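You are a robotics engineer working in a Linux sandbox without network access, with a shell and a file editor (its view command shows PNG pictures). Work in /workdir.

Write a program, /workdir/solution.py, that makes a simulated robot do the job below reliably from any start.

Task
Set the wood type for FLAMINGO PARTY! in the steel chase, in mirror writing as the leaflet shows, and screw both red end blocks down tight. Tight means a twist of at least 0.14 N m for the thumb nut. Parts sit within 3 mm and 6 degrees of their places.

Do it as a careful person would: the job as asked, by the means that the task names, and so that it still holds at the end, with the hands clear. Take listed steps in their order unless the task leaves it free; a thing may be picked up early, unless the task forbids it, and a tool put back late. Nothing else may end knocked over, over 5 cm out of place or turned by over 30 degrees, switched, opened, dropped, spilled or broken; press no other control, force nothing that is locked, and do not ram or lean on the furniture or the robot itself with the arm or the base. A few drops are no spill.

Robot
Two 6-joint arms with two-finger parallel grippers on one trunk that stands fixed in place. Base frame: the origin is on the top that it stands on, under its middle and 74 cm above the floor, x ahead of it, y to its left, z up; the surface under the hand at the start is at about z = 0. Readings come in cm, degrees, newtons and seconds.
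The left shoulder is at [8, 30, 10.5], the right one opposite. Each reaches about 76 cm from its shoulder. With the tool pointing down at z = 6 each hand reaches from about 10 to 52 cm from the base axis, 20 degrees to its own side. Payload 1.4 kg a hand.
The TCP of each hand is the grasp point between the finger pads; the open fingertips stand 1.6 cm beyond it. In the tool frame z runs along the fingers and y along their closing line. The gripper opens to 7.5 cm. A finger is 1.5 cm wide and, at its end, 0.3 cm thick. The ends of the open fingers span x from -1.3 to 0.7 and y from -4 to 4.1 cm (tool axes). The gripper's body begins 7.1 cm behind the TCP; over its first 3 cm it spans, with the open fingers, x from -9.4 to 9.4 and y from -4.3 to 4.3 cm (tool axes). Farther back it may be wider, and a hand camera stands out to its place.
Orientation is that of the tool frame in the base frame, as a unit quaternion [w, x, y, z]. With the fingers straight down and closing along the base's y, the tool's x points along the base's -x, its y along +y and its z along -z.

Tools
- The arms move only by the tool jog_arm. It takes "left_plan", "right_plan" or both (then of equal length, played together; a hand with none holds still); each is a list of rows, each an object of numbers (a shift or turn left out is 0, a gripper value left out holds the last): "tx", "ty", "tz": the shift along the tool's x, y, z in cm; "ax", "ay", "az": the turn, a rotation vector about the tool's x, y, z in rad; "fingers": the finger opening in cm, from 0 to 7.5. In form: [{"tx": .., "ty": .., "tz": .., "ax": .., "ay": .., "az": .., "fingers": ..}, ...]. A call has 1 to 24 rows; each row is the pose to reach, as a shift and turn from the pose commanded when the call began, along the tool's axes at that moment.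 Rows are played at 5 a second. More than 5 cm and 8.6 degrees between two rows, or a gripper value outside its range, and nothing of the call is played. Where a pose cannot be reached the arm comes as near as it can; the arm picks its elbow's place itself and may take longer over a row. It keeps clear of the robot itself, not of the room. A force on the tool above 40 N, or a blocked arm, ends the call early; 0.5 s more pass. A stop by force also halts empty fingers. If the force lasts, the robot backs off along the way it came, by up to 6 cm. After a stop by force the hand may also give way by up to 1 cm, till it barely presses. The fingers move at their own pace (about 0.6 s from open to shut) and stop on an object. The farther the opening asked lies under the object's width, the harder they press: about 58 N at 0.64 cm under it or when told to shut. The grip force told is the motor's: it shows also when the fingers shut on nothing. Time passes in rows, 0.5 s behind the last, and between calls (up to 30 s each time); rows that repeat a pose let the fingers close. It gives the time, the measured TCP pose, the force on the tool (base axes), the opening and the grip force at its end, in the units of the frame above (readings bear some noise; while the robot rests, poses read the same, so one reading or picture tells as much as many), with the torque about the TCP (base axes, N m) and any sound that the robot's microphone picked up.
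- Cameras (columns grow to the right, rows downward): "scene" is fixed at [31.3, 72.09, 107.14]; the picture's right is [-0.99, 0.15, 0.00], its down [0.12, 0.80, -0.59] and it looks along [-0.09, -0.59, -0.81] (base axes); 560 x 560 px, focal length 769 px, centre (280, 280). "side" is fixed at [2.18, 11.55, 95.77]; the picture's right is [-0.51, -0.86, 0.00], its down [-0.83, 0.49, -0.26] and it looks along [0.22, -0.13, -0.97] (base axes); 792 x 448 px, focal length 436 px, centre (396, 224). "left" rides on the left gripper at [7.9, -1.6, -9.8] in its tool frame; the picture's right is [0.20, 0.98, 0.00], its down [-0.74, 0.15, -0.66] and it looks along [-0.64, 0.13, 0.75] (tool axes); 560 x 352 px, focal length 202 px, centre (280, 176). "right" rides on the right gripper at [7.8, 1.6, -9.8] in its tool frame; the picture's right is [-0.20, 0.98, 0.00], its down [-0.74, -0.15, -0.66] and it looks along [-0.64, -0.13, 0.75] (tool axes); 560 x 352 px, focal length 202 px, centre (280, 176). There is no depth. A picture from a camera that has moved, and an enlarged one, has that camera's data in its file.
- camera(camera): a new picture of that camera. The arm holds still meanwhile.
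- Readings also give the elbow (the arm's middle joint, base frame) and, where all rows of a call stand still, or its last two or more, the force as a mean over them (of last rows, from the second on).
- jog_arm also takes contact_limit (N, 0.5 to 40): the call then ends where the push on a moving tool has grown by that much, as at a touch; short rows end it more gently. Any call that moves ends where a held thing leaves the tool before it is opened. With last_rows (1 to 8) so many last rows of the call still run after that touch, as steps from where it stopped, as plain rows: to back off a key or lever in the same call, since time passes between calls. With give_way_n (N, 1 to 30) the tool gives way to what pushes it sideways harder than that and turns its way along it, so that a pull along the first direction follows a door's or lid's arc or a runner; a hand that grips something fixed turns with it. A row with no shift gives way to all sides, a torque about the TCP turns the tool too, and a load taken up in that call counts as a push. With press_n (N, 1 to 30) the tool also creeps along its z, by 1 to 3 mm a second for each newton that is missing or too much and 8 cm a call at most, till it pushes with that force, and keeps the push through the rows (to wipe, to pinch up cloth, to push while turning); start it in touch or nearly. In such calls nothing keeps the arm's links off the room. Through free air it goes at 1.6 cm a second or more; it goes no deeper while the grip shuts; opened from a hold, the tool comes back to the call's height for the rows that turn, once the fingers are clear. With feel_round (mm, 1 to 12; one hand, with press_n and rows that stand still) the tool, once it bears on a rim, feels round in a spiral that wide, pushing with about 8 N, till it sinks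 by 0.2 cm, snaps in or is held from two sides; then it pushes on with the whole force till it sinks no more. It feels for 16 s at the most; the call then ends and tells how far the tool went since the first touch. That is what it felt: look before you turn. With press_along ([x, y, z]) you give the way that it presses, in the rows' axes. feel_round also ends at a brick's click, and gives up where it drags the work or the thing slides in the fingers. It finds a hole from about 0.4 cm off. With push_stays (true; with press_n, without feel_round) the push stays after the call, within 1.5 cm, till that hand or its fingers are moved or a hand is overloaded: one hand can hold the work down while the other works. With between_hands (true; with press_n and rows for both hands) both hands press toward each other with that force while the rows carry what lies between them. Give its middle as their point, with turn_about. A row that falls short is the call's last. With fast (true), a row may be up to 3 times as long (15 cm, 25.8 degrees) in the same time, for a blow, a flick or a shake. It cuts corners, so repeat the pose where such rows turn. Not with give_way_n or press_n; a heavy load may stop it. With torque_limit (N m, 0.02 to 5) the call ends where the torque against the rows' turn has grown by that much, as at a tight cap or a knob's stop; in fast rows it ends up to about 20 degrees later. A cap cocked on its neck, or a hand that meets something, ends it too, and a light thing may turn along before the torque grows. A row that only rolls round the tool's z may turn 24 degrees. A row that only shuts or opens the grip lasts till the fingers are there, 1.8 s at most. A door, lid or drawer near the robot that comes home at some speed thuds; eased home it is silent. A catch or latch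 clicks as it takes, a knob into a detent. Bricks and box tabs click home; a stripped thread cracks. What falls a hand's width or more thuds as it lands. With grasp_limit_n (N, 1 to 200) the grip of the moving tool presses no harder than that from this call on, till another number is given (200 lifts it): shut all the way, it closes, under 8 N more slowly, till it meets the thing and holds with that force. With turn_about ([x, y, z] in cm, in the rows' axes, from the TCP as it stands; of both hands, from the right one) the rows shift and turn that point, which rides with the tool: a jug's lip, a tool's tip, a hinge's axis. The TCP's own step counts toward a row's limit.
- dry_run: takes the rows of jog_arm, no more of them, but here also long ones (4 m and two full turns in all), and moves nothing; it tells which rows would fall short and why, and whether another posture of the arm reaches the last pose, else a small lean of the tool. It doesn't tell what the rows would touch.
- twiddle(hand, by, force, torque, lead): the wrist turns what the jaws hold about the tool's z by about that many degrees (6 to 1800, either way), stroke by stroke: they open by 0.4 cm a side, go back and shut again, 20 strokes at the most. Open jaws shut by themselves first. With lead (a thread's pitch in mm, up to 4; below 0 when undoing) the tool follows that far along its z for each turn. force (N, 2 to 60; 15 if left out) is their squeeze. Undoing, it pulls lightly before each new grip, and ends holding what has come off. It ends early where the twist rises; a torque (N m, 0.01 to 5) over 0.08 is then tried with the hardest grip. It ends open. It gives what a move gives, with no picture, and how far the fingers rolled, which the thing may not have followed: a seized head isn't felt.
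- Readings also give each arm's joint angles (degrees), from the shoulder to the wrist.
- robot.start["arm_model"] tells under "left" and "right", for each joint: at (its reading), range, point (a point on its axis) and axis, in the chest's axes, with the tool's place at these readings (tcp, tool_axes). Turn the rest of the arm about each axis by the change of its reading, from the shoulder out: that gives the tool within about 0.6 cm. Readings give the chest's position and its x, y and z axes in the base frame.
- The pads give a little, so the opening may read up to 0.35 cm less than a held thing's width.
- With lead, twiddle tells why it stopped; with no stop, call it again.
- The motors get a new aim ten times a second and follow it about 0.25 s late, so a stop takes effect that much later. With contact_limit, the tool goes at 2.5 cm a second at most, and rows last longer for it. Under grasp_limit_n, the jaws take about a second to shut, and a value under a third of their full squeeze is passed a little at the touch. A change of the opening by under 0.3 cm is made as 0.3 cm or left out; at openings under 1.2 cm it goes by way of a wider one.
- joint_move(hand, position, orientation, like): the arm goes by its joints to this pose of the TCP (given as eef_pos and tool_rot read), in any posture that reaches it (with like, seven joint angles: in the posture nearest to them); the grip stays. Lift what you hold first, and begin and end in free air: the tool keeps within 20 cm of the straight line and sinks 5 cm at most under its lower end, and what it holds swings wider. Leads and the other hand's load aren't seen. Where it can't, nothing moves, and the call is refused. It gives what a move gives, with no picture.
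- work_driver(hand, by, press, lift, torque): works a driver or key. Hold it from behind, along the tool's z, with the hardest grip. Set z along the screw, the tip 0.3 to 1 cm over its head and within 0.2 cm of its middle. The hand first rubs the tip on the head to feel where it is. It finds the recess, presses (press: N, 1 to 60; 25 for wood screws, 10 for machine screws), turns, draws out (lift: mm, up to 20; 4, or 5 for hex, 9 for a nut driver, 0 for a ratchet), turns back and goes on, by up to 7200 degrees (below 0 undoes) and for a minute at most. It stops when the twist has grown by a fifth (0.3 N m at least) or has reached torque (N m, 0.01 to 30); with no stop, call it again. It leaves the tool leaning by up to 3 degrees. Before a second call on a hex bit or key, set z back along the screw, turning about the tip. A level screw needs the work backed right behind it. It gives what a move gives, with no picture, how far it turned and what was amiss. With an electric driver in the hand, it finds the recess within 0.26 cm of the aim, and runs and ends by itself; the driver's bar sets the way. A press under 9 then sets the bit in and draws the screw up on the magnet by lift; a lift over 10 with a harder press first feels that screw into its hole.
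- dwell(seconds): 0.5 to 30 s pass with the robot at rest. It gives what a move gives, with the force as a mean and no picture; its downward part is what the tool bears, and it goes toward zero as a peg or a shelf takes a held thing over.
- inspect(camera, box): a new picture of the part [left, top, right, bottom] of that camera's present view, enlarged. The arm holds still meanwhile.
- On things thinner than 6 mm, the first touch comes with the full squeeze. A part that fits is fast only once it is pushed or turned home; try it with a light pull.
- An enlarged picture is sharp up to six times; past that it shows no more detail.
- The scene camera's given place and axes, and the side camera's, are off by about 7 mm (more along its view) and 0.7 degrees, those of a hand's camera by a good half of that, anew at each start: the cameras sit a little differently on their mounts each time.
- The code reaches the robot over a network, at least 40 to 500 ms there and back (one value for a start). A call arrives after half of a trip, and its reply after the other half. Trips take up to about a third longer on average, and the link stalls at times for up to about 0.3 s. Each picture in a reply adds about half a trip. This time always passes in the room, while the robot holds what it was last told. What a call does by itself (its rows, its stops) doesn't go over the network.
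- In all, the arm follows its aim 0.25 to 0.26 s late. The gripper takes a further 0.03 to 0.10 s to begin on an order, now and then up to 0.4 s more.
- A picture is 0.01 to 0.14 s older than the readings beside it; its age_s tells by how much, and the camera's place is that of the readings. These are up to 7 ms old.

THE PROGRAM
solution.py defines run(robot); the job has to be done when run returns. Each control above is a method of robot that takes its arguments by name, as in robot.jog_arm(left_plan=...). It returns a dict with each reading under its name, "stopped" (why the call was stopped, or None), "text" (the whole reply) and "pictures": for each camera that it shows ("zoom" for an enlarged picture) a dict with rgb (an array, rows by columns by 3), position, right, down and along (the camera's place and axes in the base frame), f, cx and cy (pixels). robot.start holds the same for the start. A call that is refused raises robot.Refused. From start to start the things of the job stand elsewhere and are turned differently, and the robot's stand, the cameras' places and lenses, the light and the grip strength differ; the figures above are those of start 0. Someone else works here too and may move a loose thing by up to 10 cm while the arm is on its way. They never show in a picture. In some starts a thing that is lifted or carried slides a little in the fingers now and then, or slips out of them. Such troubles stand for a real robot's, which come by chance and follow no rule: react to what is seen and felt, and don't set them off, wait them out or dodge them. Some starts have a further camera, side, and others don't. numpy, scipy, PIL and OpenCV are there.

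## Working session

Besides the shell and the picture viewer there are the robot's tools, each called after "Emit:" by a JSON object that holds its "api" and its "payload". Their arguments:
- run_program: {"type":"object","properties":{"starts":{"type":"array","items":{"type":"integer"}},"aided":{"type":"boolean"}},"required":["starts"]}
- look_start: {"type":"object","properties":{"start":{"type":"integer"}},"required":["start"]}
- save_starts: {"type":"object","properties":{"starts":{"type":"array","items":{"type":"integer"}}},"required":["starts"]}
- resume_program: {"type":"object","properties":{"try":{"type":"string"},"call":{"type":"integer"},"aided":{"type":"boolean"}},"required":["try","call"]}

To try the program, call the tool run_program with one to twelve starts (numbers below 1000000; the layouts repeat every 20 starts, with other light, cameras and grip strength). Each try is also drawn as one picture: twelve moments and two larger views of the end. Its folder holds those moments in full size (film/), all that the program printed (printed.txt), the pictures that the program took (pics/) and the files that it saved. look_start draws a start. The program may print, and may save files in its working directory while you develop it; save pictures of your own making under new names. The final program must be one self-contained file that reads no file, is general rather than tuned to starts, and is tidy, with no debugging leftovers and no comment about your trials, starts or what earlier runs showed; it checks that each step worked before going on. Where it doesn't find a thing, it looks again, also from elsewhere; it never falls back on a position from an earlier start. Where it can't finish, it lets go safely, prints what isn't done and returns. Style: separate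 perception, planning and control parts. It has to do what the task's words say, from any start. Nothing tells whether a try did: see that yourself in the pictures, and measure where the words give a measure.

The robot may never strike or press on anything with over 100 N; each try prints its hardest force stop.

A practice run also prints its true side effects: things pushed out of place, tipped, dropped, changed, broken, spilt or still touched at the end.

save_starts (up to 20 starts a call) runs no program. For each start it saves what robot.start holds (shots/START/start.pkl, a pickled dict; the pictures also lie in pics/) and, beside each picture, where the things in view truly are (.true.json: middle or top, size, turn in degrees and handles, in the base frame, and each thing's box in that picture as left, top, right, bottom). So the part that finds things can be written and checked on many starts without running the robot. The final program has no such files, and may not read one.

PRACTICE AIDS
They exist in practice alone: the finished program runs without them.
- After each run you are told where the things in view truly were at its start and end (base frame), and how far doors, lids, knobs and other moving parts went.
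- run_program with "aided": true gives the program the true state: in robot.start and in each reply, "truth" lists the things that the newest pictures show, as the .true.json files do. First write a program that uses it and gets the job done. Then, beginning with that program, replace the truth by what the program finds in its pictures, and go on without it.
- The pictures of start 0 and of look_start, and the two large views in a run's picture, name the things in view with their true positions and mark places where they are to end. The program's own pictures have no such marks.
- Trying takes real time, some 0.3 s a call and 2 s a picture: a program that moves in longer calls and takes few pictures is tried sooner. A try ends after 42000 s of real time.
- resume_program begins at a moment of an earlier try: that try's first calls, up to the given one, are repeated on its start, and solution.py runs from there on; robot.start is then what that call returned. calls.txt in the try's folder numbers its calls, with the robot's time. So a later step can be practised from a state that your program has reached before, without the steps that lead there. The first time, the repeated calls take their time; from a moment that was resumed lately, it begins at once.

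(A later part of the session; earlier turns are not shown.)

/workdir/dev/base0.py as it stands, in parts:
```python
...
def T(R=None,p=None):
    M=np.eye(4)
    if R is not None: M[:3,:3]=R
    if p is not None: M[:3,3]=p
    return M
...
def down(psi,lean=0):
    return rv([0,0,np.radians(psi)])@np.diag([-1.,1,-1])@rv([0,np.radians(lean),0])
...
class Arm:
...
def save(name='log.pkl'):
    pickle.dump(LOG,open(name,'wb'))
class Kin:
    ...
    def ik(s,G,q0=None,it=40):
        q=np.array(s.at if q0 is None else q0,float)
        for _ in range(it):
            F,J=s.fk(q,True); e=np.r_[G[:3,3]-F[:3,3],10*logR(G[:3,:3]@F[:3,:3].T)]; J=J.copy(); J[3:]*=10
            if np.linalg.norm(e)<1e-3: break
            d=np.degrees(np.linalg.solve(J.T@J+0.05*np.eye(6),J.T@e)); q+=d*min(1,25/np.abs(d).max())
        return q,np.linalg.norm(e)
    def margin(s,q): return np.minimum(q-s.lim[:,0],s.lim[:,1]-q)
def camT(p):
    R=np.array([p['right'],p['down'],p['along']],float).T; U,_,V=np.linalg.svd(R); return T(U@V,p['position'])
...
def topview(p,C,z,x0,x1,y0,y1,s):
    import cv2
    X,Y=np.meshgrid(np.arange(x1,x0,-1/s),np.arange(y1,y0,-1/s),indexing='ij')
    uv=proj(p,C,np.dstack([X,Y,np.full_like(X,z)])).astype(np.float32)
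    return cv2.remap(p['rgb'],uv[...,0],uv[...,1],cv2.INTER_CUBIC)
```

View /workdir/pics/m1.png

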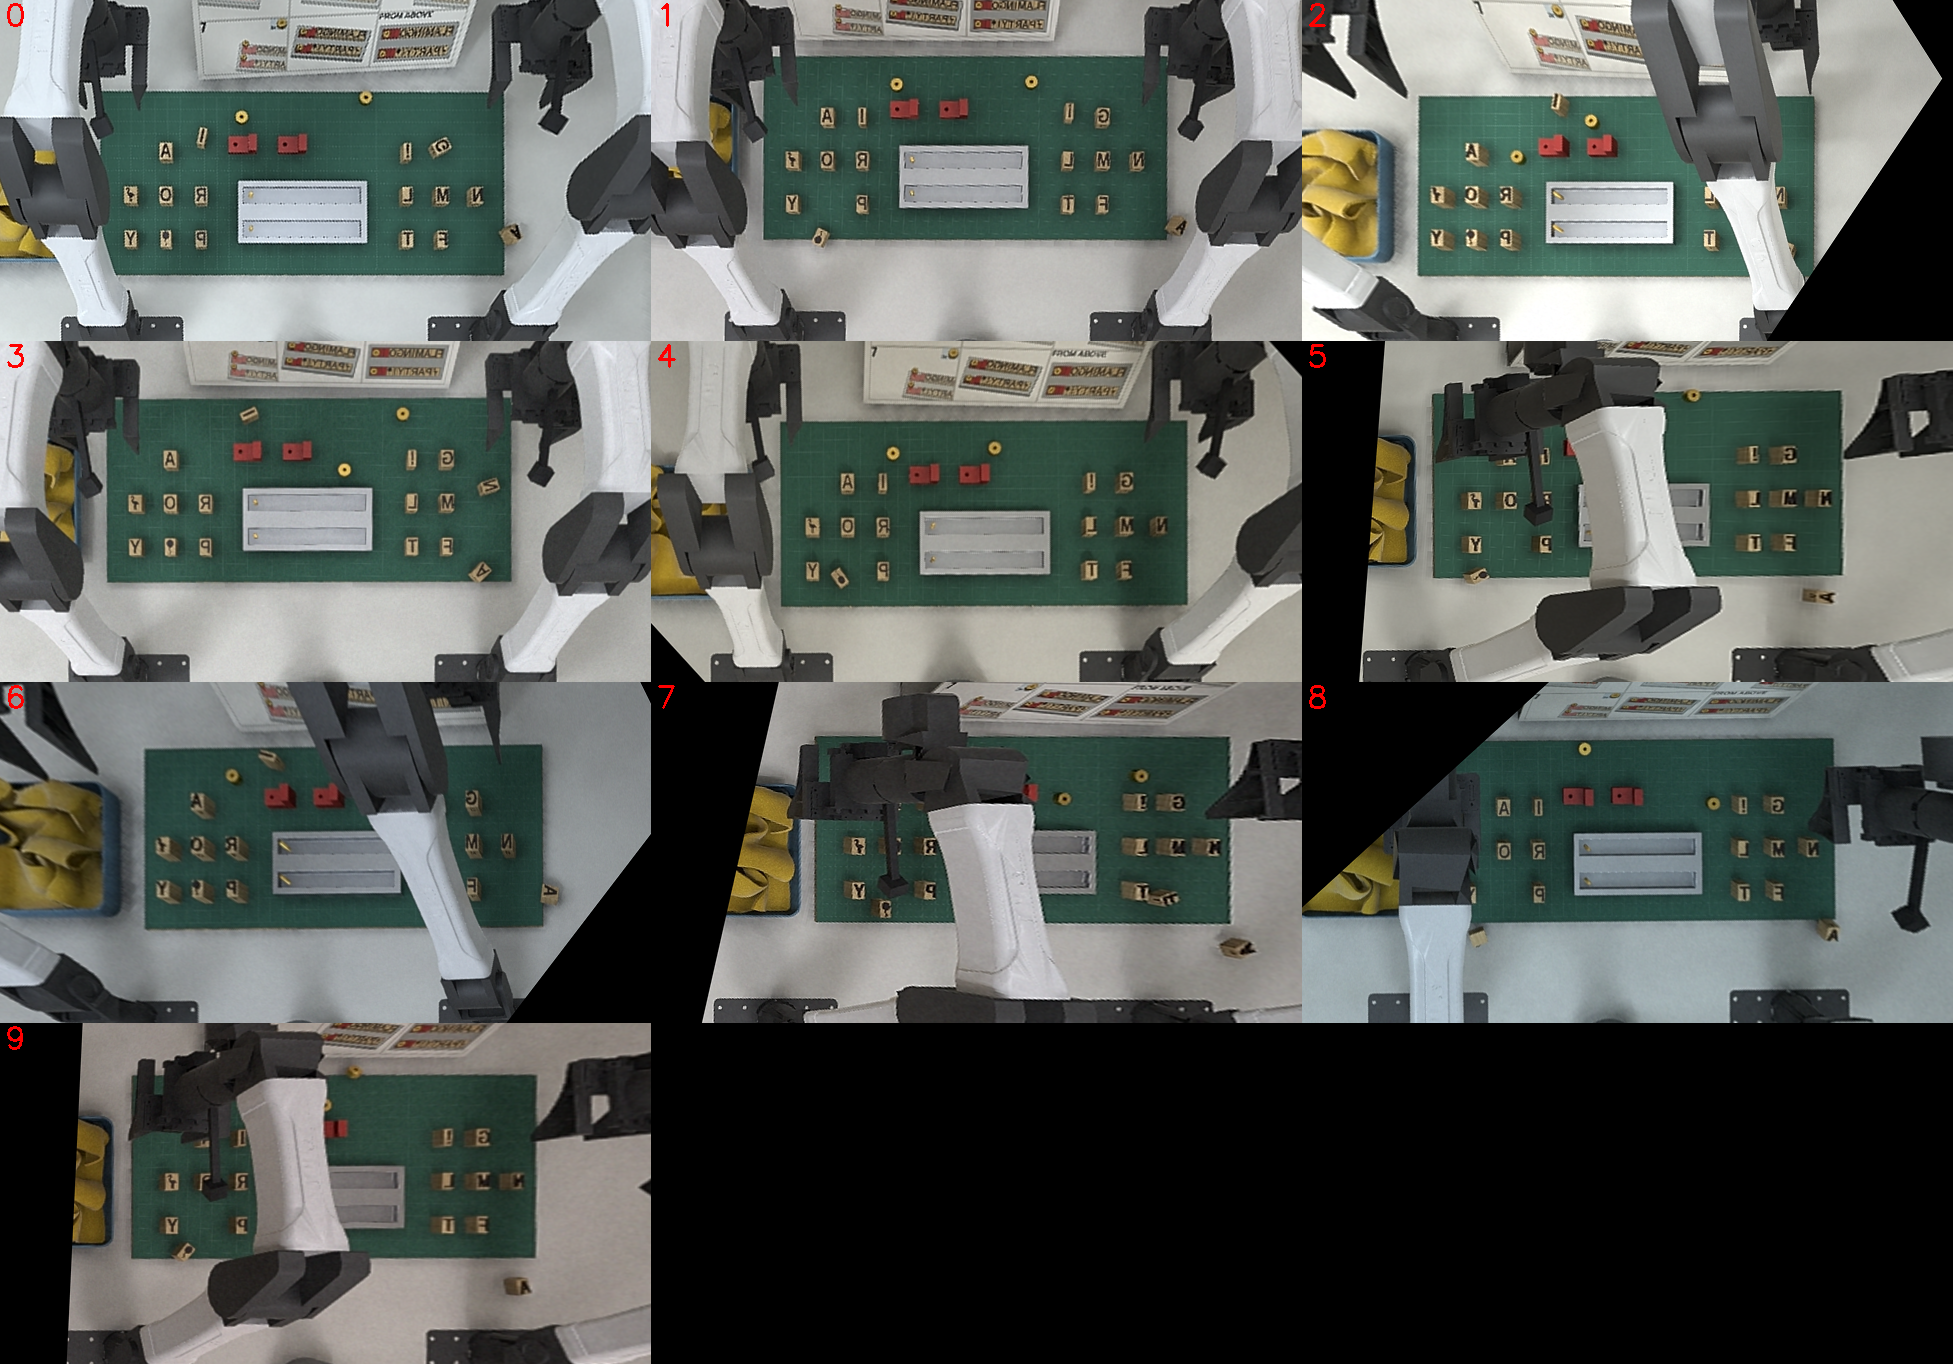

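View /workdir/pics/m2.png

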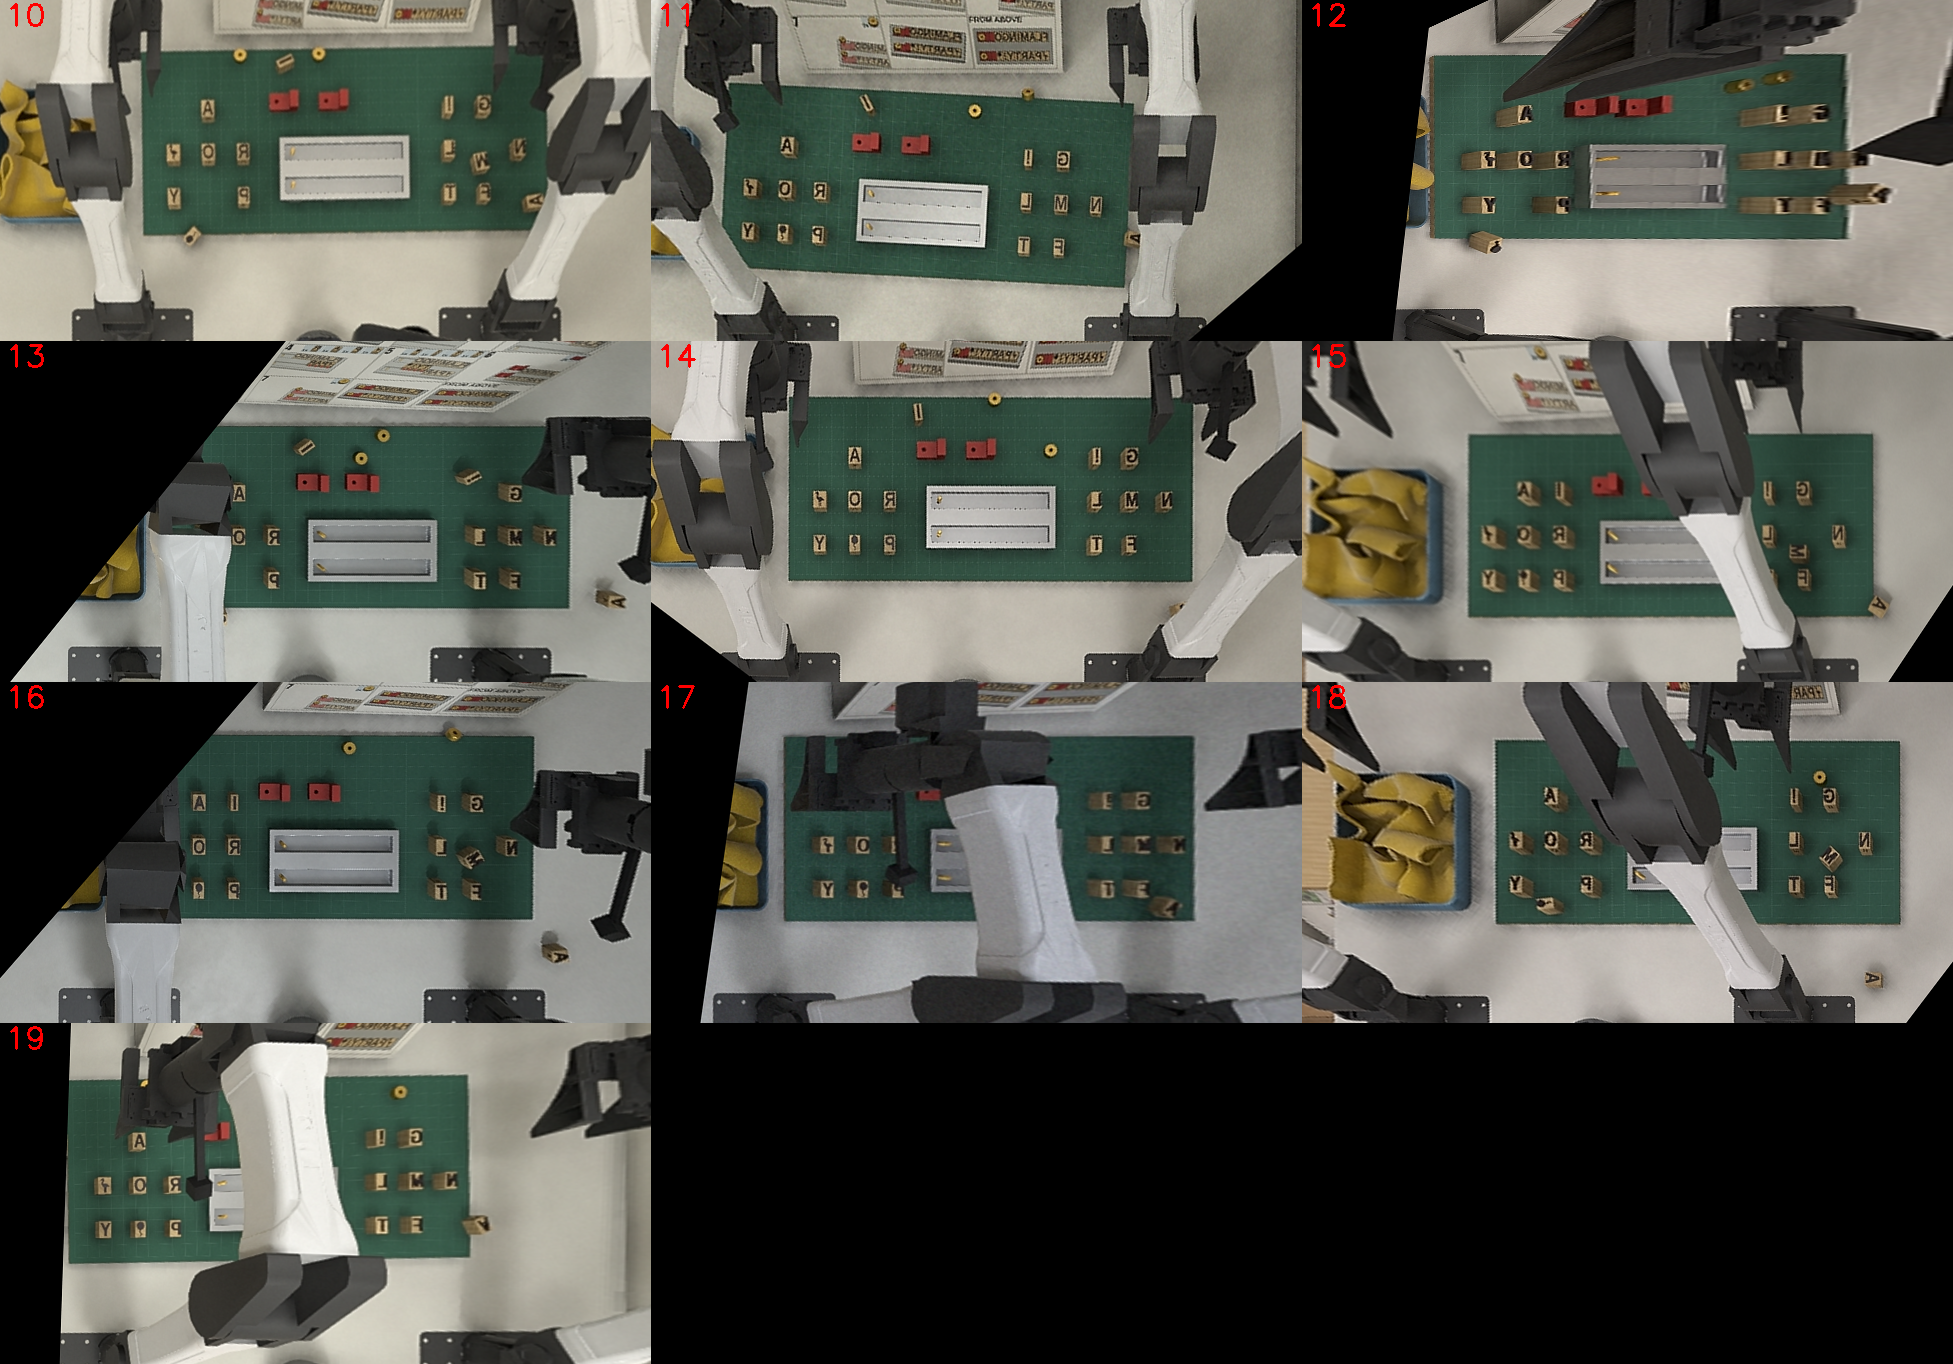

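```bash
cd /workdir; cat dev/base0.py > solution.py; cat >> solution.py <<'E'
def run(robot):
    t=time.time()
    L=Arm(robot,'left'); R=Arm(robot,'right')
    K={s:Kin(robot.start,s) for s in('left','right')}
    ch=[x for x in robot.start['truth'] if x['name']=='type chase'][0]['centre']
    cx,cy=ch[:2]
    def go(A,G,**kw):
        q,e=K[A.side].ik(G)
        if e>.01 or K[A.side].margin(q).min()<2: print('skip',q); return False
        t0=time.time(); A.go(G,**kw); print('   dt move %.1f'%(time.time()-t0)); return True
    def pic(A,*a,**k):
        t0=time.time(); A.pic(*a,**k); print('   dt pic %.1f'%(time.time()-t0))
    for A,sg in ((L,1),(R,-1)):
        pic(A,[200,100,380,213])
        for psi,lean,p in [(0,-10,[36,sg*26,16]),(-45*sg,0,[32,sg*20,12]),(-90*sg,0,[30,sg*20,8]),(-120*sg,0,[24,sg*24,8]),(30*sg,0,[24,sg*24,8]),(-90*sg,0,[cx,cy+sg*8,12]),(-90*sg,0,[cx+2.4,cy+sg*3,6]),(-90*sg,0,[cx+2.4,cy-sg*4,6])]:
            if go(A,T(down(psi,lean),p)): pic(A)
        pic(A,[140,60,420,236])
        for ax,n,d in ((0,8,.05),(0,12,-.05),(0,4,.05),(2,6,.05),(2,10,-.05)):
            for k in range(n):
                G=A.cmd.copy(); G[ax,3]+=d; A.go(G)
        go(A,T(down(-45*sg),[32,sg*22,12]))
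        go(A,T(down(0),[30,sg*42,12]))
    for box in ([200,150,400,263],[200,240,400,353],[370,90,570,203],[370,170,570,283]):
        pic(L,box,cam='side')
    print(time.time()-t)
    save()
E
```

```text
(no output)
```

Emit:
{"api": "run_program", "payload": {"starts": [0,3,11], "aided": true}}

```text
start 0: the program ran to its end; ended at 112 s after 124 calls; force stops 0; side effects: none; picture: runs/004_start0/film.png
truly, at the start (base frame, cm): type chase middle [26.2, 0.7, 1.7], turned -90.0 degrees; letter block middle [21.7, -21.6, 1.8], turned -90.0 degrees; letter block middle [28.7, -16.0, 1.8], turned -90.0 degrees; letter block middle [35.7, 22.6, 1.8], turned -90.0 degrees; letter block middle [28.7, -21.6, 1.8], turned -90.0 degrees; letter block middle [38.1, 16.8, 1.8], turned 78.0 degrees; letter block middle [28.7, -27.2, 1.8], turned -90.0 degrees; letter block middle [36.6, -21.5, 1.8], turned 28.0 degrees; letter block middle [28.7, 22.6, 1.8], turned -90.0 degrees; flamingo block middle [28.7, 28.2, 1.8], turned -90.0 degrees; letter block middle [21.7, 17.0, 1.8], turned -90.0 degrees; letter block middle [22.6, -33.2, 1.6], turned 127.0 degrees; letter block middle [28.7, 17.0, 1.8], turned -90.0 degrees; letter block middle [21.7, -16.0, 1.8], turned -90.0 degrees; letter block middle [21.7, 28.2, 1.8], turned -90.0 degrees; exclamation block middle [35.7, -16.0, 1.8], turned -90.0 degrees
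truly, at the end (base frame, cm): type chase middle [26.2, 0.7, 1.7], turned -90.0 degrees; letter block middle [21.7, -21.6, 1.8], turned -90.0 degrees; letter block middle [28.7, -16.0, 1.8], turned -90.0 degrees; letter block middle [35.7, 22.6, 1.8], turned -90.0 degrees; letter block middle [32.5, -25.2, 1.8], turned -98.0 degrees; letter block middle [38.1, 16.8, 1.8], turned 78.0 degrees; letter block middle [28.7, -27.2, 1.8], turned -90.0 degrees; letter block middle [36.6, -21.5, 1.8], turned 28.0 degrees; letter block middle [28.7, 22.6, 1.8], turned -90.0 degrees; flamingo block middle [28.7, 28.2, 1.8], turned -90.0 degrees; letter block middle [21.7, 17.0, 1.8], turned -90.0 degrees; letter block middle [22.6, -33.2, 1.6], turned 127.0 degrees; letter block middle [28.7, 17.0, 1.8], turned -90.0 degrees; letter block middle [21.7, -16.0, 1.8], turned -90.0 degrees; letter block middle [21.7, 28.2, 1.8], turned -90.0 degrees; exclamation block middle [35.7, -16.0, 1.8], turned -90.0 degrees
16 -0.08] F [-0.8, -0.5, 0.3] q [59.8, 43.0, 0.0, 60.7, 76.6, 90.0, -30.1] pics []
right cmd [28.6   4.7   6.15] err [ 0.04 -0.14 -0.34] [-0.32  0.16 -0.08] F [-0.3, -1.2, 0.3] q [59.8, 43.0, 0.0, 60.7, 76.7, 90.0, -30.0] pics []
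right cmd [28.6  4.7  6.2] err [ 0.05 -0.14 -0.39] [-0.32  0.16 -0.08] F [0.4, -1.1, -0.4] q [59.8, 43.0, 0.0, 60.7, 76.7, 90.0, -30.1] pics []
right cmd [28.6   4.7   6.25] err [ 0.05 -0.14 -0.44] [-0.32  0.16 -0.08] F [0.4, 0.1, -1.1] q [59.8, 43.0, 0.0, 60.7, 76.7, 90.0, -30.1] pics []
right cmd [28.6  4.7  6.3] err [ 0.03 -0.16 -0.45] [-0.41  0.24 -0.16] F [0.3, -0.7, -0.7] q [59.8, 43.0, 0.0, 60.6, 76.8, 90.0, -30.1] pics []
right cmd [28.6   4.7   6.25] err [ 0.05 -0.15 -0.4 ] [-0.41  0.24 -0.16] F [0.1, -0.7, 0.1] q [59.8, 43.0, 0.0, 60.6, 76.8, 90.0, -30.0] pics []
right cmd [28.6  4.7  6.2] err [ 0.01 -0.14 -0.35] [-0.41  0.24 -0.16] F [0.2, -0.6, -0.9] q [59.9, 43.0, 0.0, 60.6, 76.8, 90.0, -30.0] pics []
right cmd [28.6   4.7   6.15] err [ 0.01 -0.14 -0.3 ] [-0.41  0.24 -0.16] F [-0.4, 0.7, 0.8] q [59.9, 43.0, 0.0, 60.6, 76.8, 90.0, -30.0] pics []
right cmd [28.6  4.7  6.1] err [ 0.03 -0.13 -0.25] [-0.32  0.16 -0.16] F [-0.3, -0.1, -0.4] q [59.9, 43.0, 0.0, 60.6, 76.7, 90.0, -30.0] pics []
right cmd [28.6   4.7   6.05] err [ 0.04 -0.12 -0.2 ] [-0.32  0.16 -0.16] F [0.3, -0.1, 0.1] q [59.9, 43.0, 0.0, 60.6, 76.7, 90.0, -30.0] pics []
right cmd [28.6  4.7  6. ] err [ 0.04 -0.12 -0.15] [-0.32  0.16 -0.16] F [-0.1, 0.6, 0.3] q [59.9, 43.0, 0.0, 60.6, 76.7, 90.0, -30.0] pics []
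right cmd [28.6   4.7   5.95] err [ 0.02 -0.09 -0.11] [-0.32  0.16 -0.16] F [0.3, 1.0, -0.2] q [59.9, 43.0, 0.0, 60.6, 76.7, 90.0, -30.0] pics []
right cmd [28.6  4.7  5.9] err [ 0.05 -0.07 -0.09] [-0.24  0.08 -0.16] F [-0.3, 1.1, 0.5] q [59.9, 43.1, 0.0, 60.6, 76.6, 90.0, -30.0] pics []
right cmd [28.6   4.7   5.85] err [ 0.05 -0.07 -0.03] [-0.24  0.08 -0.16] F [0.0, 0.5, 0.4] q [59.9, 43.0, 0.0, 60.6, 76.6, 90.0, -30.0] pics []
right cmd [28.6  4.7  5.8] err [ 0.05 -0.07  0.02] [-0.24  0.08 -0.16] F [0.5, 0.4, 0.7] q [59.9, 43.0, 0.0, 60.6, 76.6, 90.0, -30.0] pics []
right cmd [ 32. -22.  12.] err [ 0.11  0.09 -0.15] [-0.17 -0.19  0.03] F [0.7, 0.3, 0.3] q [21.2, 8.8, 0.0, 96.6, 74.5, 90.3, -23.9] pics []
   dt move 2.5
right cmd [ 30. -42.  12.] err [-0.49 -0.09  0.12] [-0.46  0.    0.46] F [-0.4, 1.6, -0.1] q [-23.2, 6.8, 0.0, 98.2, 74.8, 90.3, -23.6] pics []
   dt move 2.3
   dt pic 0.7
   dt pic 0.9
   dt pic 0.7
   dt pic 0.7
153.65367197990417

start 3: the program ran to its end; ended at 111 s after 124 calls; force stops 0; side effects: none; picture: runs/004_start3/film.png
truly, at the start (base frame, cm): type chase middle [31.2, 0.7, 1.7], turned -90.0 degrees; letter block middle [26.7, -21.6, 1.8], turned -90.0 degrees; letter block middle [33.7, -16.0, 1.8], turned -90.0 degrees; letter block middle [40.7, 22.6, 1.8], turned -90.0 degrees; letter block middle [33.7, -21.6, 1.8], turned -90.0 degrees; letter block middle [47.9, 10.0, 1.8], turned 25.0 degrees; letter block middle [36.3, -28.4, 1.8], turned -163.0 degrees; letter block middle [40.7, -21.6, 1.8], turned -90.0 degrees; letter block middle [33.7, 22.6, 1.8], turned -90.0 degrees; flamingo block middle [33.7, 28.2, 1.8], turned -90.0 degrees; letter block middle [26.7, 17.0, 1.8], turned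 -90.0 degrees; letter block middle [22.6, -27.0, 1.8], turned 45.0 degrees; letter block middle [33.7, 17.0, 1.8], turned -90.0 degrees; letter block middle [26.7, -16.0, 1.8], turned -90.0 degrees; letter block middle [26.7, 28.2, 1.8], turned -90.0 degrees; exclamation block middle [40.7, -16.0, 1.8], turned -90.0 degrees
truly, at the end (base frame, cm): type chase middle [31.2, 0.7, 1.7], turned -90.0 degrees; letter block middle [26.7, -21.6, 1.8], turned -90.0 degrees; letter block middle [33.7, -16.0, 1.8], turned -90.0 degrees; letter block middle [40.7, 22.6, 1.8], turned -90.0 degrees; letter block middle [33.7, -21.6, 1.8], turned -90.0 degrees; letter block middle [47.9, 10.0, 1.8], turned 25.0 degrees; letter block middle [36.3, -28.4, 1.8], turned -163.0 degrees; letter block middle [40.7, -21.6, 1.8], turned -90.0 degrees; letter block middle [33.7, 22.6, 1.8], turned -90.0 degrees; flamingo block middle [33.7, 28.2, 1.8], turned -90.0 degrees; letter block middle [26.7, 17.0, 1.8], turned -90.0 degrees; letter block middle [22.6, -27.0, 1.8], turned 45.0 degrees; letter block middle [33.7, 17.0, 1.8], turned -90.0 degrees; letter block middle [26.7, -16.0, 1.8], turned -90.0 degrees; letter block middle [26.7, 28.2, 1.8], turned -90.0 degrees; exclamation block middle [40.7, -16.0, 1.8], turned -90.0 degrees
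  0.  ] F [-0.1, -0.5, -0.6] q [54.7, 52.7, 0.0, 43.6, 84.0, 90.0, -35.3] pics []
right cmd [33.6   4.7   6.15] err [ 0.05 -0.08 -0.36] [-0.41  0.24  0.  ] F [-0.4, -2.1, -0.4] q [54.7, 52.7, 0.0, 43.6, 84.2, 90.0, -35.3] pics []
right cmd [33.6  4.7  6.2] err [ 0.06 -0.06 -0.25] [-0.32  0.16  0.  ] F [-1.2, -1.7, -0.6] q [54.7, 52.7, 0.0, 43.2, 84.5, 90.0, -35.3] pics []
right cmd [33.6   4.7   6.25] err [ 0.13 -0.04 -0.24] [-0.24  0.08  0.  ] F [-0.5, -1.0, -0.1] q [54.6, 52.7, 0.0, 43.0, 84.4, 90.0, -35.3] pics []
right cmd [33.6  4.7  6.3] err [ 0.13 -0.04 -0.29] [-0.24  0.08  0.  ] F [-0.5, -0.8, -0.3] q [54.6, 52.7, 0.0, 43.0, 84.4, 90.0, -35.3] pics []
right cmd [33.6   4.7   6.25] err [ 0.09 -0.08 -0.38] [-0.32  0.16  0.  ] F [1.6, 0.6, 0.2] q [54.6, 52.7, 0.0, 43.4, 84.3, 90.0, -35.3] pics []
right cmd [33.6  4.7  6.2] err [ 0.02 -0.13 -0.35] [-0.49  0.32  0.  ] F [-0.3, 0.4, 0.0] q [54.7, 52.7, 0.0, 43.4, 84.4, 90.0, -35.3] pics []
right cmd [33.6   4.7   6.15] err [ 0.02 -0.13 -0.3 ] [-0.49  0.32  0.  ] F [0.7, 0.1, -0.5] q [54.7, 52.7, 0.0, 43.4, 84.4, 90.0, -35.3] pics []
right cmd [33.6  4.7  6.1] err [ 0.03 -0.12 -0.26] [-0.41  0.24  0.  ] F [-0.6, -0.8, 0.1] q [54.7, 52.7, 0.0, 43.4, 84.4, 90.0, -35.3] pics []
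right cmd [33.6   4.7   6.05] err [ 0.03 -0.12 -0.2 ] [-0.41  0.24  0.  ] F [-0.5, 0.2, -0.7] q [54.7, 52.7, 0.0, 43.4, 84.4, 90.0, -35.3] pics []
right cmd [33.6  4.7  6. ] err [ 0.05 -0.09 -0.16] [-0.41  0.24  0.  ] F [0.6, 0.5, 0.5] q [54.7, 52.7, 0.0, 43.4, 84.3, 90.0, -35.3] pics []
right cmd [33.6   4.7   5.95] err [ 0.01 -0.1  -0.3 ] [-0.49  0.32  0.  ] F [2.7, 2.1, 0.3] q [54.7, 52.7, 0.0, 43.9, 84.0, 90.0, -35.3] pics []
right cmd [33.6  4.7  5.9] err [ 0.01 -0.15 -0.36] [-0.57  0.41  0.  ] F [0.8, 0.2, -0.6] q [54.7, 52.8, 0.0, 44.1, 83.9, 90.0, -35.3] pics []
right cmd [33.6   4.7   5.85] err [ 0.07 -0.11 -0.4 ] [-0.49  0.32  0.  ] F [1.5, 0.6, 0.3] q [54.7, 52.8, 0.0, 44.2, 83.6, 90.0, -35.3] pics []
right cmd [33.6  4.7  5.8] err [ 0.05 -0.11 -0.36] [-0.57  0.41  0.  ] F [0.5, 1.0, 0.5] q [54.7, 52.8, 0.0, 44.2, 83.6, 90.0, -35.3] pics []
right cmd [ 32. -22.  12.] err [ 0.31  0.21 -0.1 ] [ 0.04 -0.11  0.39] F [0.7, 1.1, 0.4] q [21.1, 9.3, 0.0, 95.9, 74.7, 90.0, -24.3] pics []
   dt move 3.6
right cmd [ 30. -42.  12.] err [-0.15  0.14 -0.12] [-0.23  0.    0.46] F [-0.6, -0.1, -0.7] q [-22.6, 7.3, 0.0, 98.2, 74.4, 90.2, -23.2] pics []
   dt move 2.1
   dt pic 0.8
   dt pic 0.7
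   dt pic 0.7
   dt pic 0.7
145.9911801815033

start 11: the program ran to its end; ended at 136 s after 122 calls; force stops 0; side effects: none; picture: runs/004_start11/film.png
truly, at the start (base frame, cm): type chase middle [25.7, 6.1, 1.7], turned -93.0 degrees; letter block middle [20.2, -15.9, 1.8], turned -93.0 degrees; letter block middle [27.4, -10.6, 1.8], turned -93.0 degrees; letter block middle [36.3, 27.6, 1.8], turned -93.0 degrees; letter block middle [27.2, -16.2, 1.8], turned -93.0 degrees; letter block middle [43.1, 14.9, 1.8], turned 117.0 degrees; letter block middle [26.9, -21.8, 1.8], turned -93.0 degrees; letter block middle [34.2, -16.6, 1.8], turned -93.0 degrees; letter block middle [29.3, 27.9, 1.8], turned -93.0 degrees; flamingo block middle [29.5, 33.5, 1.8], turned -93.0 degrees; letter block middle [22.0, 22.6, 1.8], turned -93.0 degrees; letter block middle [21.7, -28.0, 1.5], turned -8.0 degrees; letter block middle [29.0, 22.3, 1.8], turned -93.0 degrees; letter block middle [20.5, -10.3, 1.8], turned -93.0 degrees; letter block middle [22.5, 33.8, 1.8], turned -93.0 degrees; exclamation block middle [34.4, -11.0, 1.8], turned -93.0 degrees
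truly, at the end (base frame, cm): type chase middle [25.7, 6.1, 1.7], turned -93.0 degrees; letter block middle [20.2, -15.9, 1.8], turned -93.0 degrees; letter block middle [27.4, -10.6, 1.8], turned -93.0 degrees; letter block middle [36.3, 27.6, 1.8], turned -93.0 degrees; letter block middle [27.2, -16.2, 1.8], turned -93.0 degrees; letter block middle [43.1, 14.9, 1.8], turned 117.0 degrees; letter block middle [26.9, -21.8, 1.8], turned -93.0 degrees; letter block middle [34.2, -16.6, 1.8], turned -93.0 degrees; letter block middle [29.3, 27.9, 1.8], turned -93.0 degrees; flamingo block middle [29.5, 33.5, 1.8], turned -93.0 degrees; letter block middle [22.0, 22.6, 1.8], turned -93.0 degrees; letter block middle [21.7, -28.0, 1.5], turned -8.0 degrees; letter block middle [24.8, 19.0, 1.8], turned -92.0 degrees; letter block middle [20.5, -10.3, 1.8], turned -93.0 degrees; letter block middle [22.5, 33.8, 1.8], turned -93.0 degrees; exclamation block middle [34.4, -11.0, 1.8], turned -93.0 degrees
6] [-0.   -0.16  0.16] F [-0.9, -0.7, -1.1] q [59.5, 38.1, 0.0, 68.2, 73.7, 90.1, -30.6] pics []
right cmd [28.1   3.1   6.15] err [ 0.01 -0.04  0.15] [-0.   -0.16  0.16] F [0.2, 0.0, 0.3] q [59.5, 38.1, 0.0, 67.9, 74.0, 90.1, -30.6] pics []
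right cmd [28.1  3.1  6.2] err [ 0.01 -0.04  0.09] [-0.   -0.16  0.16] F [0.0, -0.8, -1.0] q [59.5, 38.1, 0.0, 67.9, 74.0, 90.1, -30.6] pics []
right cmd [28.1   3.1   6.25] err [ 0.01 -0.05  0.05] [-0.   -0.16  0.16] F [-1.2, 0.7, 0.0] q [59.5, 38.1, 0.0, 67.9, 74.0, 90.1, -30.6] pics []
right cmd [28.1  3.1  6.3] err [-0.02 -0.06  0.  ] [-0.16  0.    0.08] F [-0.4, -1.0, -0.6] q [59.5, 38.1, 0.0, 67.9, 74.1, 90.1, -30.6] pics []
right cmd [28.1   3.1   6.25] err [ 0.   -0.06  0.04] [-0.16  0.    0.08] F [-0.4, -1.5, -0.1] q [59.5, 38.1, 0.0, 67.9, 74.1, 90.1, -30.6] pics []
right cmd [28.1  3.1  6.2] err [ 0.   -0.02  0.09] [-0.   -0.16  0.08] F [0.4, -0.2, -0.3] q [59.5, 38.1, 0.0, 67.9, 74.0, 90.1, -30.6] pics []
right cmd [28.1   3.1   6.15] err [ 0.   -0.02  0.14] [-0.   -0.16  0.08] F [-0.1, -0.3, 0.0] q [59.5, 38.1, 0.0, 67.9, 74.0, 90.1, -30.6] pics []
right cmd [28.1  3.1  6.1] err [0.01 0.01 0.17] [ 0.08 -0.08  0.16] F [0.8, 0.5, -0.8] q [59.5, 38.1, 0.0, 67.9, 73.9, 90.1, -30.6] pics []
right cmd [28.1   3.1   6.05] err [0.03 0.01 0.22] [ 0.08 -0.08  0.16] F [-0.6, -0.2, 0.9] q [59.5, 38.1, 0.0, 67.9, 73.9, 90.1, -30.6] pics []
right cmd [28.1  3.1  6. ] err [0.03 0.01 0.27] [ 0.08 -0.08  0.16] F [0.3, 0.2, -0.1] q [59.5, 38.1, 0.0, 67.9, 73.9, 90.1, -30.6] pics []
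right cmd [28.1   3.1   5.95] err [ 0.06 -0.02  0.24] [ 0.08 -0.08  0.  ] F [1.0, -0.3, -0.3] q [59.4, 38.1, 0.0, 68.1, 73.7, 90.1, -30.6] pics []
right cmd [28.1  3.1  5.9] err [0.05 0.   0.29] [ 0.08 -0.08  0.16] F [-0.5, 1.0, 0.1] q [59.5, 38.1, 0.0, 68.1, 73.7, 90.1, -30.6] pics []
right cmd [28.1   3.1   5.85] err [0.04 0.04 0.29] [ 0.24 -0.24  0.16] F [0.0, 0.2, 0.4] q [59.5, 38.1, 0.0, 68.2, 73.5, 90.1, -30.6] pics []
right cmd [28.1  3.1  5.8] err [0.06 0.06 0.32] [ 0.24 -0.24  0.16] F [-0.3, 0.3, 1.5] q [59.5, 38.1, 0.0, 68.3, 73.4, 90.1, -30.6] pics []
right cmd [ 32. -22.  12.] err [ 0.12 -0.1  -0.11] [-0.3   0.12  0.13] F [0.8, -0.4, -0.1] q [20.8, 8.9, 0.0, 96.5, 74.8, 90.3, -24.3] pics []
   dt move 2.7
right cmd [ 30. -42.  12.] err [ 0.06 -0.07  0.09] [-0.34 -0.11  0.34] F [-1.3, 1.5, -0.4] q [-22.8, 7.9, 0.0, 97.1, 74.9, 90.2, -23.1] pics []
   dt move 3.1
   dt pic 1.1
   dt pic 1.2
   dt pic 1.0
   dt pic 1.1
179.4756054878235
```

```bash
cd /workdir; ls runs; cut -c1-200 runs/004*/printed.txt | head -85; tail -qn1 runs/00[456]*/printed.txt
```

```text
002_start0
003_start0
004_start0
004_start11
004_start3
   dt pic 0.6
left cmd [36. 26. 16.] err [0.17 0.2  0.1 ] [-0.09  0.24 -0.24] F [0.5, 0.6, 0.3] q [6.8, 8.2, 0.0, 86.7, 75.4, 91.0, 6.5] pics []
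   dt move 1.5
   dt pic 0.5
left cmd [32. 20. 12.] err [0.38 0.23 0.51] [-0.26 -0.63  0.48] F [0.5, -0.6, 0.6] q [23.6, 10.2, 0.0, 93.4, 75.7, 90.1, -20.9] pics []
   dt move 2.8
   dt pic 0.6
left cmd [30. 20.  8.] err [ 0.1  -0.01 -0.04] [0.16 0.16 0.49] F [1.4, -0.1, 0.6] q [30.9, 3.2, 0.0, 111.7, 65.3, 90.1, -58.7] pics []
   dt move 2.0
   dt pic 0.8
left cmd [24. 24.  8.] err [ 0.32 -0.07  0.02] [-0.18 -0.37  0.51] F [1.1, 0.0, -0.6] q [31.5, -18.1, 0.0, 129.9, 67.8, 90.0, -88.1] pics []
   dt move 1.5
   dt pic 0.6
left cmd [24. 24.  8.] err [ 0.22 -0.12  0.05] [ 0.2  -0.3  -0.45] F [0.8, 0.4, 0.7] q [10.3, -9.9, 0.0, 123.7, 66.0, 90.2, 39.8] pics []
   dt move 7.2
   dt pic 0.7
left cmd [26.2  8.7 12. ] err [-0.01  0.14 -0.04] [-0.41 -0.24  0.49] F [0.0, 0.4, -0.9] q [51.7, 11.4, 0.0, 93.2, 75.0, 90.0, -37.8] pics []
   dt move 4.7
   dt pic 0.5
left cmd [28.6  3.7  6. ] err [-0.32  0.18 -0.05] [-0.16 -0.   -0.  ] F [-1.2, 1.0, -0.2] q [53.9, 24.6, 0.0, 89.5, 65.9, 89.9, -36.1] pics []
   dt move 1.2
   dt pic 0.6
left cmd [28.6 -3.3  6. ] err [ 0.2  -0.13  0.05] [-0.41 -0.24 -0.  ] F [-0.5, 3.2, -0.4] q [58.9, 39.5, 0.0, 66.0, 74.1, 89.9, -31.1] pics []
   dt move 1.2
   dt pic 0.5
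   dt pic 0.5
left cmd [28.65 -3.3   6.  ] err [ 0.23 -0.26  0.09] [-0.57 -0.24 -0.  ] F [0.7, -0.2, -0.1] q [58.9, 39.6, 0.0, 65.8, 74.0, 89.9, -31.1] pics []
left cmd [28.7 -3.3  6. ] err [ 0.19 -0.23  0.08] [-0.49 -0.16 -0.  ] F [0.3, -0.1, 0.4] q [58.9, 39.6, 0.0, 65.7, 74.1, 89.9, -31.1] pics []
left cmd [28.75 -3.3   6.  ] err [ 0.08 -0.15  0.08] [-0.24 -0.08 -0.  ] F [-0.6, 0.9, 0.0] q [58.8, 39.6, 0.0, 65.7, 74.3, 89.9, -31.2] pics []
left cmd [28.8 -3.3  6. ] err [ 0.03 -0.15  0.08] [-0.24 -0.08 -0.  ] F [-0.8, -0.4, 0.1] q [58.8, 39.6, 0.0, 65.7, 74.3, 89.9, -31.1] pics []
left cmd [28.85 -3.3   6.  ] err [ 0.02 -0.14  0.09] [-0.41 -0.08  0.16] F [1.3, 0.4, 0.6] q [58.8, 39.6, 0.0, 65.7, 74.3, 89.9, -31.2] pics []
left cmd [28.9 -3.3  6. ] err [-0.03 -0.13  0.09] [-0.41 -0.08  0.16] F [0.6, -0.3, -0.3] q [58.8, 39.6, 0.0, 65.7, 74.3, 89.9, -31.2] pics []
left cmd [28.95 -3.3   6.  ] err [ 0.01 -0.08  0.1 ] [-0.41 -0.08  0.16] F [0.1, 0.2, -0.9] q [58.7, 39.6, 0.0, 65.8, 74.3, 89.9, -31.2] pics []
left cmd [29.  -3.3  6. ] err [-0.07 -0.08  0.09] [-0.24 -0.08  0.16] F [0.4, -0.3, -1.0] q [58.7, 39.6, 0.0, 65.8, 74.3, 89.9, -31.2] pics []
left cmd [28.95 -3.3   6.  ] err [-0.02 -0.08  0.09] [-0.24 -0.08  0.16] F [-0.2, 0.4, -0.4] q [58.7, 39.6, 0.0, 65.8, 74.3, 89.9, -31.2] pics []
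left cmd [28.9 -3.3  6. ] err [ 0.04 -0.1   0.09] [-0.41 -0.08  0.16] F [0.3, 0.9, 0.2] q [58.7, 39.6, 0.0, 65.8, 74.2, 89.9, -31.2] pics []
left cmd [28.85 -3.3   6.  ] err [ 0.04 -0.12  0.09] [-0.41 -0.08  0.16] F [0.2, 0.1, -0.5] q [58.7, 39.6, 0.0, 65.7, 74.3, 89.9, -31.2] pics []
left cmd [28.8 -3.3  6. ] err [ 0.03 -0.14  0.09] [-0.41 -0.08 -0.  ] F [-0.4, 0.2, 0.8] q [58.9, 39.6, 0.0, 65.7, 74.3, 89.9, -31.1] pics []
left cmd [28.75 -3.3   6.  ] err [ 0.12 -0.12  0.09] [-0.41 -0.08 -0.  ] F [0.1, -0.8, -0.5] q [58.8, 39.6, 0.0, 65.7, 74.3, 89.9, -31.2] pics []
left cmd [28.7 -3.3  6. ] err [ 0.09 -0.11  0.04] [-0.24 -0.08 -0.  ] F [1.1, -1.9, 0.9] q [58.9, 39.6, 0.0, 65.9, 74.2, 89.9, -31.1] pics []
left cmd [28.65 -3.3   6.  ] err [ 0.12 -0.05 -0.01] [-0.16 -0.   -0.  ] F [0.4, -0.7, 0.6] q [58.9, 39.6, 0.0, 66.0, 74.3, 89.9, -31.1] pics []
left cmd [28.6 -3.3  6. ] err [ 0.09  0.07 -0.12] [ 0.08  0.24 -0.  ] F [0.4, -1.0, 0.5] q [58.9, 39.6, 0.0, 66.4, 74.2, 89.9, -31.1] pics []
left cmd [28.55 -3.3   6.  ] err [ 0.14  0.08 -0.13] [ 0.08  0.24 -0.  ] F [0.7, -0.8, 0.5] q [58.9, 39.6, 0.0, 66.4, 74.2, 89.9, -31.1] pics []
left cmd [28.5 -3.3  6. ] err [ 0.11  0.04 -0.12] [ 0.16  0.16 -0.  ] F [0.0, -1.0, 0.7] q [59.0, 39.6, 0.0, 66.4, 74.3, 89.9, -31.0] pics []
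left cmd [28.45 -3.3   6.  ] err [ 0.16  0.04 -0.12] [ 0.08  0.24 -0.  ] F [-0.5, -0.3, -1.0] q [59.0, 39.6, 0.0, 66.4, 74.3, 89.9, -31.0] pics []
left cmd [28.4 -3.3  6. ] err [ 0.16  0.   -0.16] [ 0.08  0.24 -0.  ] F [0.9, 0.0, -0.3] q [59.1, 39.6, 0.0, 66.5, 74.2, 89.9, -30.9] pics []
left cmd [28.45 -3.3   6.  ] err [ 0.08  0.02 -0.19] [ 0.16  0.16 -0.  ] F [-0.6, 0.6, 0.2] q [59.1, 39.6, 0.0, 66.5, 74.2, 89.9, -30.9] pics []
left cmd [28.5 -3.3  6. ] err [ 0.14  0.06 -0.19] [0.08 0.24 0.16] F [1.0, -0.6, 0.7] q [58.9, 39.6, 0.0, 66.5, 74.1, 89.9, -31.0] pics []
left cmd [28.55 -3.3   6.  ] err [ 0.05  0.03 -0.18] [ 0.08  0.24 -0.  ] F [0.0, -0.1, -0.5] q [59.0, 39.6, 0.0, 66.5, 74.1, 89.9, -31.0] pics []
left cmd [28.6 -3.3  6. ] err [ 0.    0.05 -0.19] [0.16 0.16 0.16] F [-0.4, -0.1, -0.3] q [59.0, 39.6, 0.0, 66.5, 74.2, 89.9, -31.0] pics []
left cmd [28.6  -3.3   6.05] err [ 0.    0.06 -0.2 ] [0.16 0.16 0.16] F [0.0, -0.3, 0.8] q [59.0, 39.6, 0.0, 66.4, 74.2, 89.9, -31.0] pics []
left cmd [28.6 -3.3  6.1] err [-0.01  0.01 -0.26] [ 0.08  0.24 -0.  ] F [0.3, -0.1, -0.2] q [59.0, 39.6, 0.0, 66.4, 74.2, 89.9, -31.0] pics []
left cmd [28.6  -3.3   6.15] err [-0.01  0.01 -0.31] [ 0.08  0.24 -0.  ] F [-0.5, 0.4, 0.0] q [59.0, 39.6, 0.0, 66.4, 74.2, 89.9, -31.0] pics []
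left cmd [28.6 -3.3  6.2] err [-0.05  0.05 -0.34] [ 0.32  0.32 -0.  ] F [-0.3, -0.7, -0.1] q [59.0, 39.6, 0.0, 66.4, 74.4, 89.9, -31.0] pics []
left cmd [28.6  -3.3   6.25] err [-0.03  0.04 -0.34] [ 0.16  0.16 -0.  ] F [0.3, -0.7, -0.3] q [59.0, 39.6, 0.0, 66.3, 74.4, 89.9, -31.0] pics []
left cmd [28.6 -3.3  6.3] err [ 0.04  0.04 -0.21] [ 0.08  0.24 -0.  ] F [-0.3, -0.9, 0.1] q [59.0, 39.6, 0.0, 65.9, 74.7, 89.9, -31.0] pics []
left cmd [28.6  -3.3   6.25] err [ 0.03  0.05 -0.18] [ 0.08  0.24 -0.  ] F [0.3, 0.2, -0.1] q [59.0, 39.6, 0.0, 65.9, 74.7, 89.9, -31.0] pics []
left cmd [28.6 -3.3  6.2] err [ 0.05  0.03 -0.14] [0.08 0.24 0.16] F [0.0, -0.2, 0.3] q [59.0, 39.6, 0.0, 65.9, 74.7, 89.9, -31.0] pics []
left cmd [28.6  -3.3   6.15] err [ 0.02  0.02 -0.09] [ 0.08  0.24 -0.  ] F [-0.8, -0.1, -0.3] q [59.0, 39.6, 0.0, 65.9, 74.7, 89.9, -31.0] pics []
left cmd [28.6 -3.3  6.1] err [ 0.02  0.02 -0.04] [ 0.08  0.24 -0.  ] F [1.0, -0.2, -0.8] q [59.0, 39.6, 0.0, 65.9, 74.7, 89.9, -31.0] pics []
left cmd [28.6  -3.3   6.05] err [0.03 0.01 0.  ] [ 0.08  0.24 -0.  ] F [-0.7, -0.2, 0.1] q [59.0, 39.6, 0.0, 65.9, 74.7, 89.9, -31.0] pics []
left cmd [28.6 -3.3  6. ] err [0.03 0.01 0.05] [ 0.08  0.24 -0.  ] F [-0.9, 0.9, -0.5] q [59.0, 39.6, 0.0, 65.9, 74.7, 89.9, -31.0] pics []
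left cmd [28.6  -3.3   5.95] err [0.03 0.01 0.1 ] [ 0.08  0.24 -0.  ] F [-0.4, 0.8, 0.0] q [59.0, 39.6, 0.0, 65.9, 74.7, 89.9, -31.0] pics []
left cmd [28.6 -3.3  5.9] err [ 0.06 -0.02  0.15] [-0.    0.16 -0.  ] F [0.6, 0.3, 0.5] q [59.0, 39.6, 0.0, 65.9, 74.6, 89.9, -31.0] pics []
left cmd [28.6  -3.3   5.85] err [ 0.05 -0.01  0.2 ] [-0.    0.16 -0.  ] F [-0.1, 0.5, 0.0] q [59.0, 39.6, 0.0, 65.9, 74.6, 89.9, -31.0] pics []
left cmd [28.6 -3.3  5.8] err [ 0.12 -0.06  0.12] [-0.08  0.08  0.08] F [0.0, 0.8, 0.0] q [58.9, 39.6, 0.0, 66.1, 74.2, 89.9, -31.0] pics []
left cmd [32. 22. 12.] err [ 0.31 -0.01 -0.29] [ 0.47  0.55 -0.03] F [-0.2, 0.1, -0.8] q [20.8, 9.9, 0.0, 95.8, 75.0, 90.2, -24.2] pics []
   dt move 2.4
left cmd [30. 42. 12.] err [-0.22 -0.01  0.24] [ 0.11 -0.23 -0.23] F [-1.3, -1.0, -0.8] q [-23.0, 7.2, 0.0, 97.5, 75.1, 90.0, -23.2] pics []
   dt move 1.9
   dt pic 0.5
right cmd [ 36. -26.  16.] err [ 0.01  0.08 -0.07] [0.09 0.36 0.24] F [0.6, 0.0, 0.2] q [7.3, 7.9, 0.0, 87.4, 75.1, 91.1, 7.0] pics []
   dt move 1.3
   dt pic 0.5
right cmd [ 32. -20.  12.] err [-0.05 -0.06  0.13] [-0.19 -0.45 -0.69] F [0.4, 0.1, -0.1] q [24.2, 9.9, 0.0, 94.6, 75.2, 90.3, -20.1] pics []
   dt move 2.1
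   dt pic 0.5
right cmd [ 30. -20.   8.] err [ 0.   -0.11 -0.06] [-0.32  0.32 -0.65] F [1.6, 0.1, 0.8] q [30.8, 3.1, 0.0, 111.9, 65.4, 90.1, -58.6] pics []
   dt move 3.0
   dt pic 0.6
right cmd [ 24. -24.   8.] err [ 0.23  0.12 -0.05] [ 0.1  -0.06 -0.67] F [0.3, 0.0, -0.1] q [31.9, -17.8, 0.0, 130.0, 67.8, 90.0, -87.4] pics []
   dt move 1.6
   dt pic 0.9
right cmd [ 24. -24.   8.] err [ 0.23  0.11 -0.02] [-0.11  0.03  0.34] F [0.8, 0.6, 0.4] q [10.2, -9.6, 0.0, 123.7, 66.0, 90.1, 39.9] pics []
   dt move 7.1
153.65367197990417
179.4756054878235
145.9911801815033
```

```bash
cd /workdir/dev; cat > t3.py <<'E'
from base0 import *
import cv2
from PIL import Image
L=pickle.load(open('../runs/004_start0/log.pkl','rb'))
P=[e for e in L if e['kind']=='pic' and e['cam']=='side']
acc=0;w=0
for e in P:
    p=e['pic']; im=topview(p,camT(p),0.6,13,47,-35,35,26).astype(float); m=cv2.erode((im.sum(2)>0).astype(np.uint8),np.ones((7,7)))[...,None]
    acc=acc+im*m;w=w+m
im=(acc/np.maximum(w,1))
g=im[...,1].astype(np.float32); hp=g-cv2.GaussianBlur(g,(0,0),4)
Image.fromarray(np.clip(im*0.8+hp[...,None]*8,0,255).astype(np.uint8)).save('../pics/m1.png')
E
python3 t3.py
```

```text
(no output)
```

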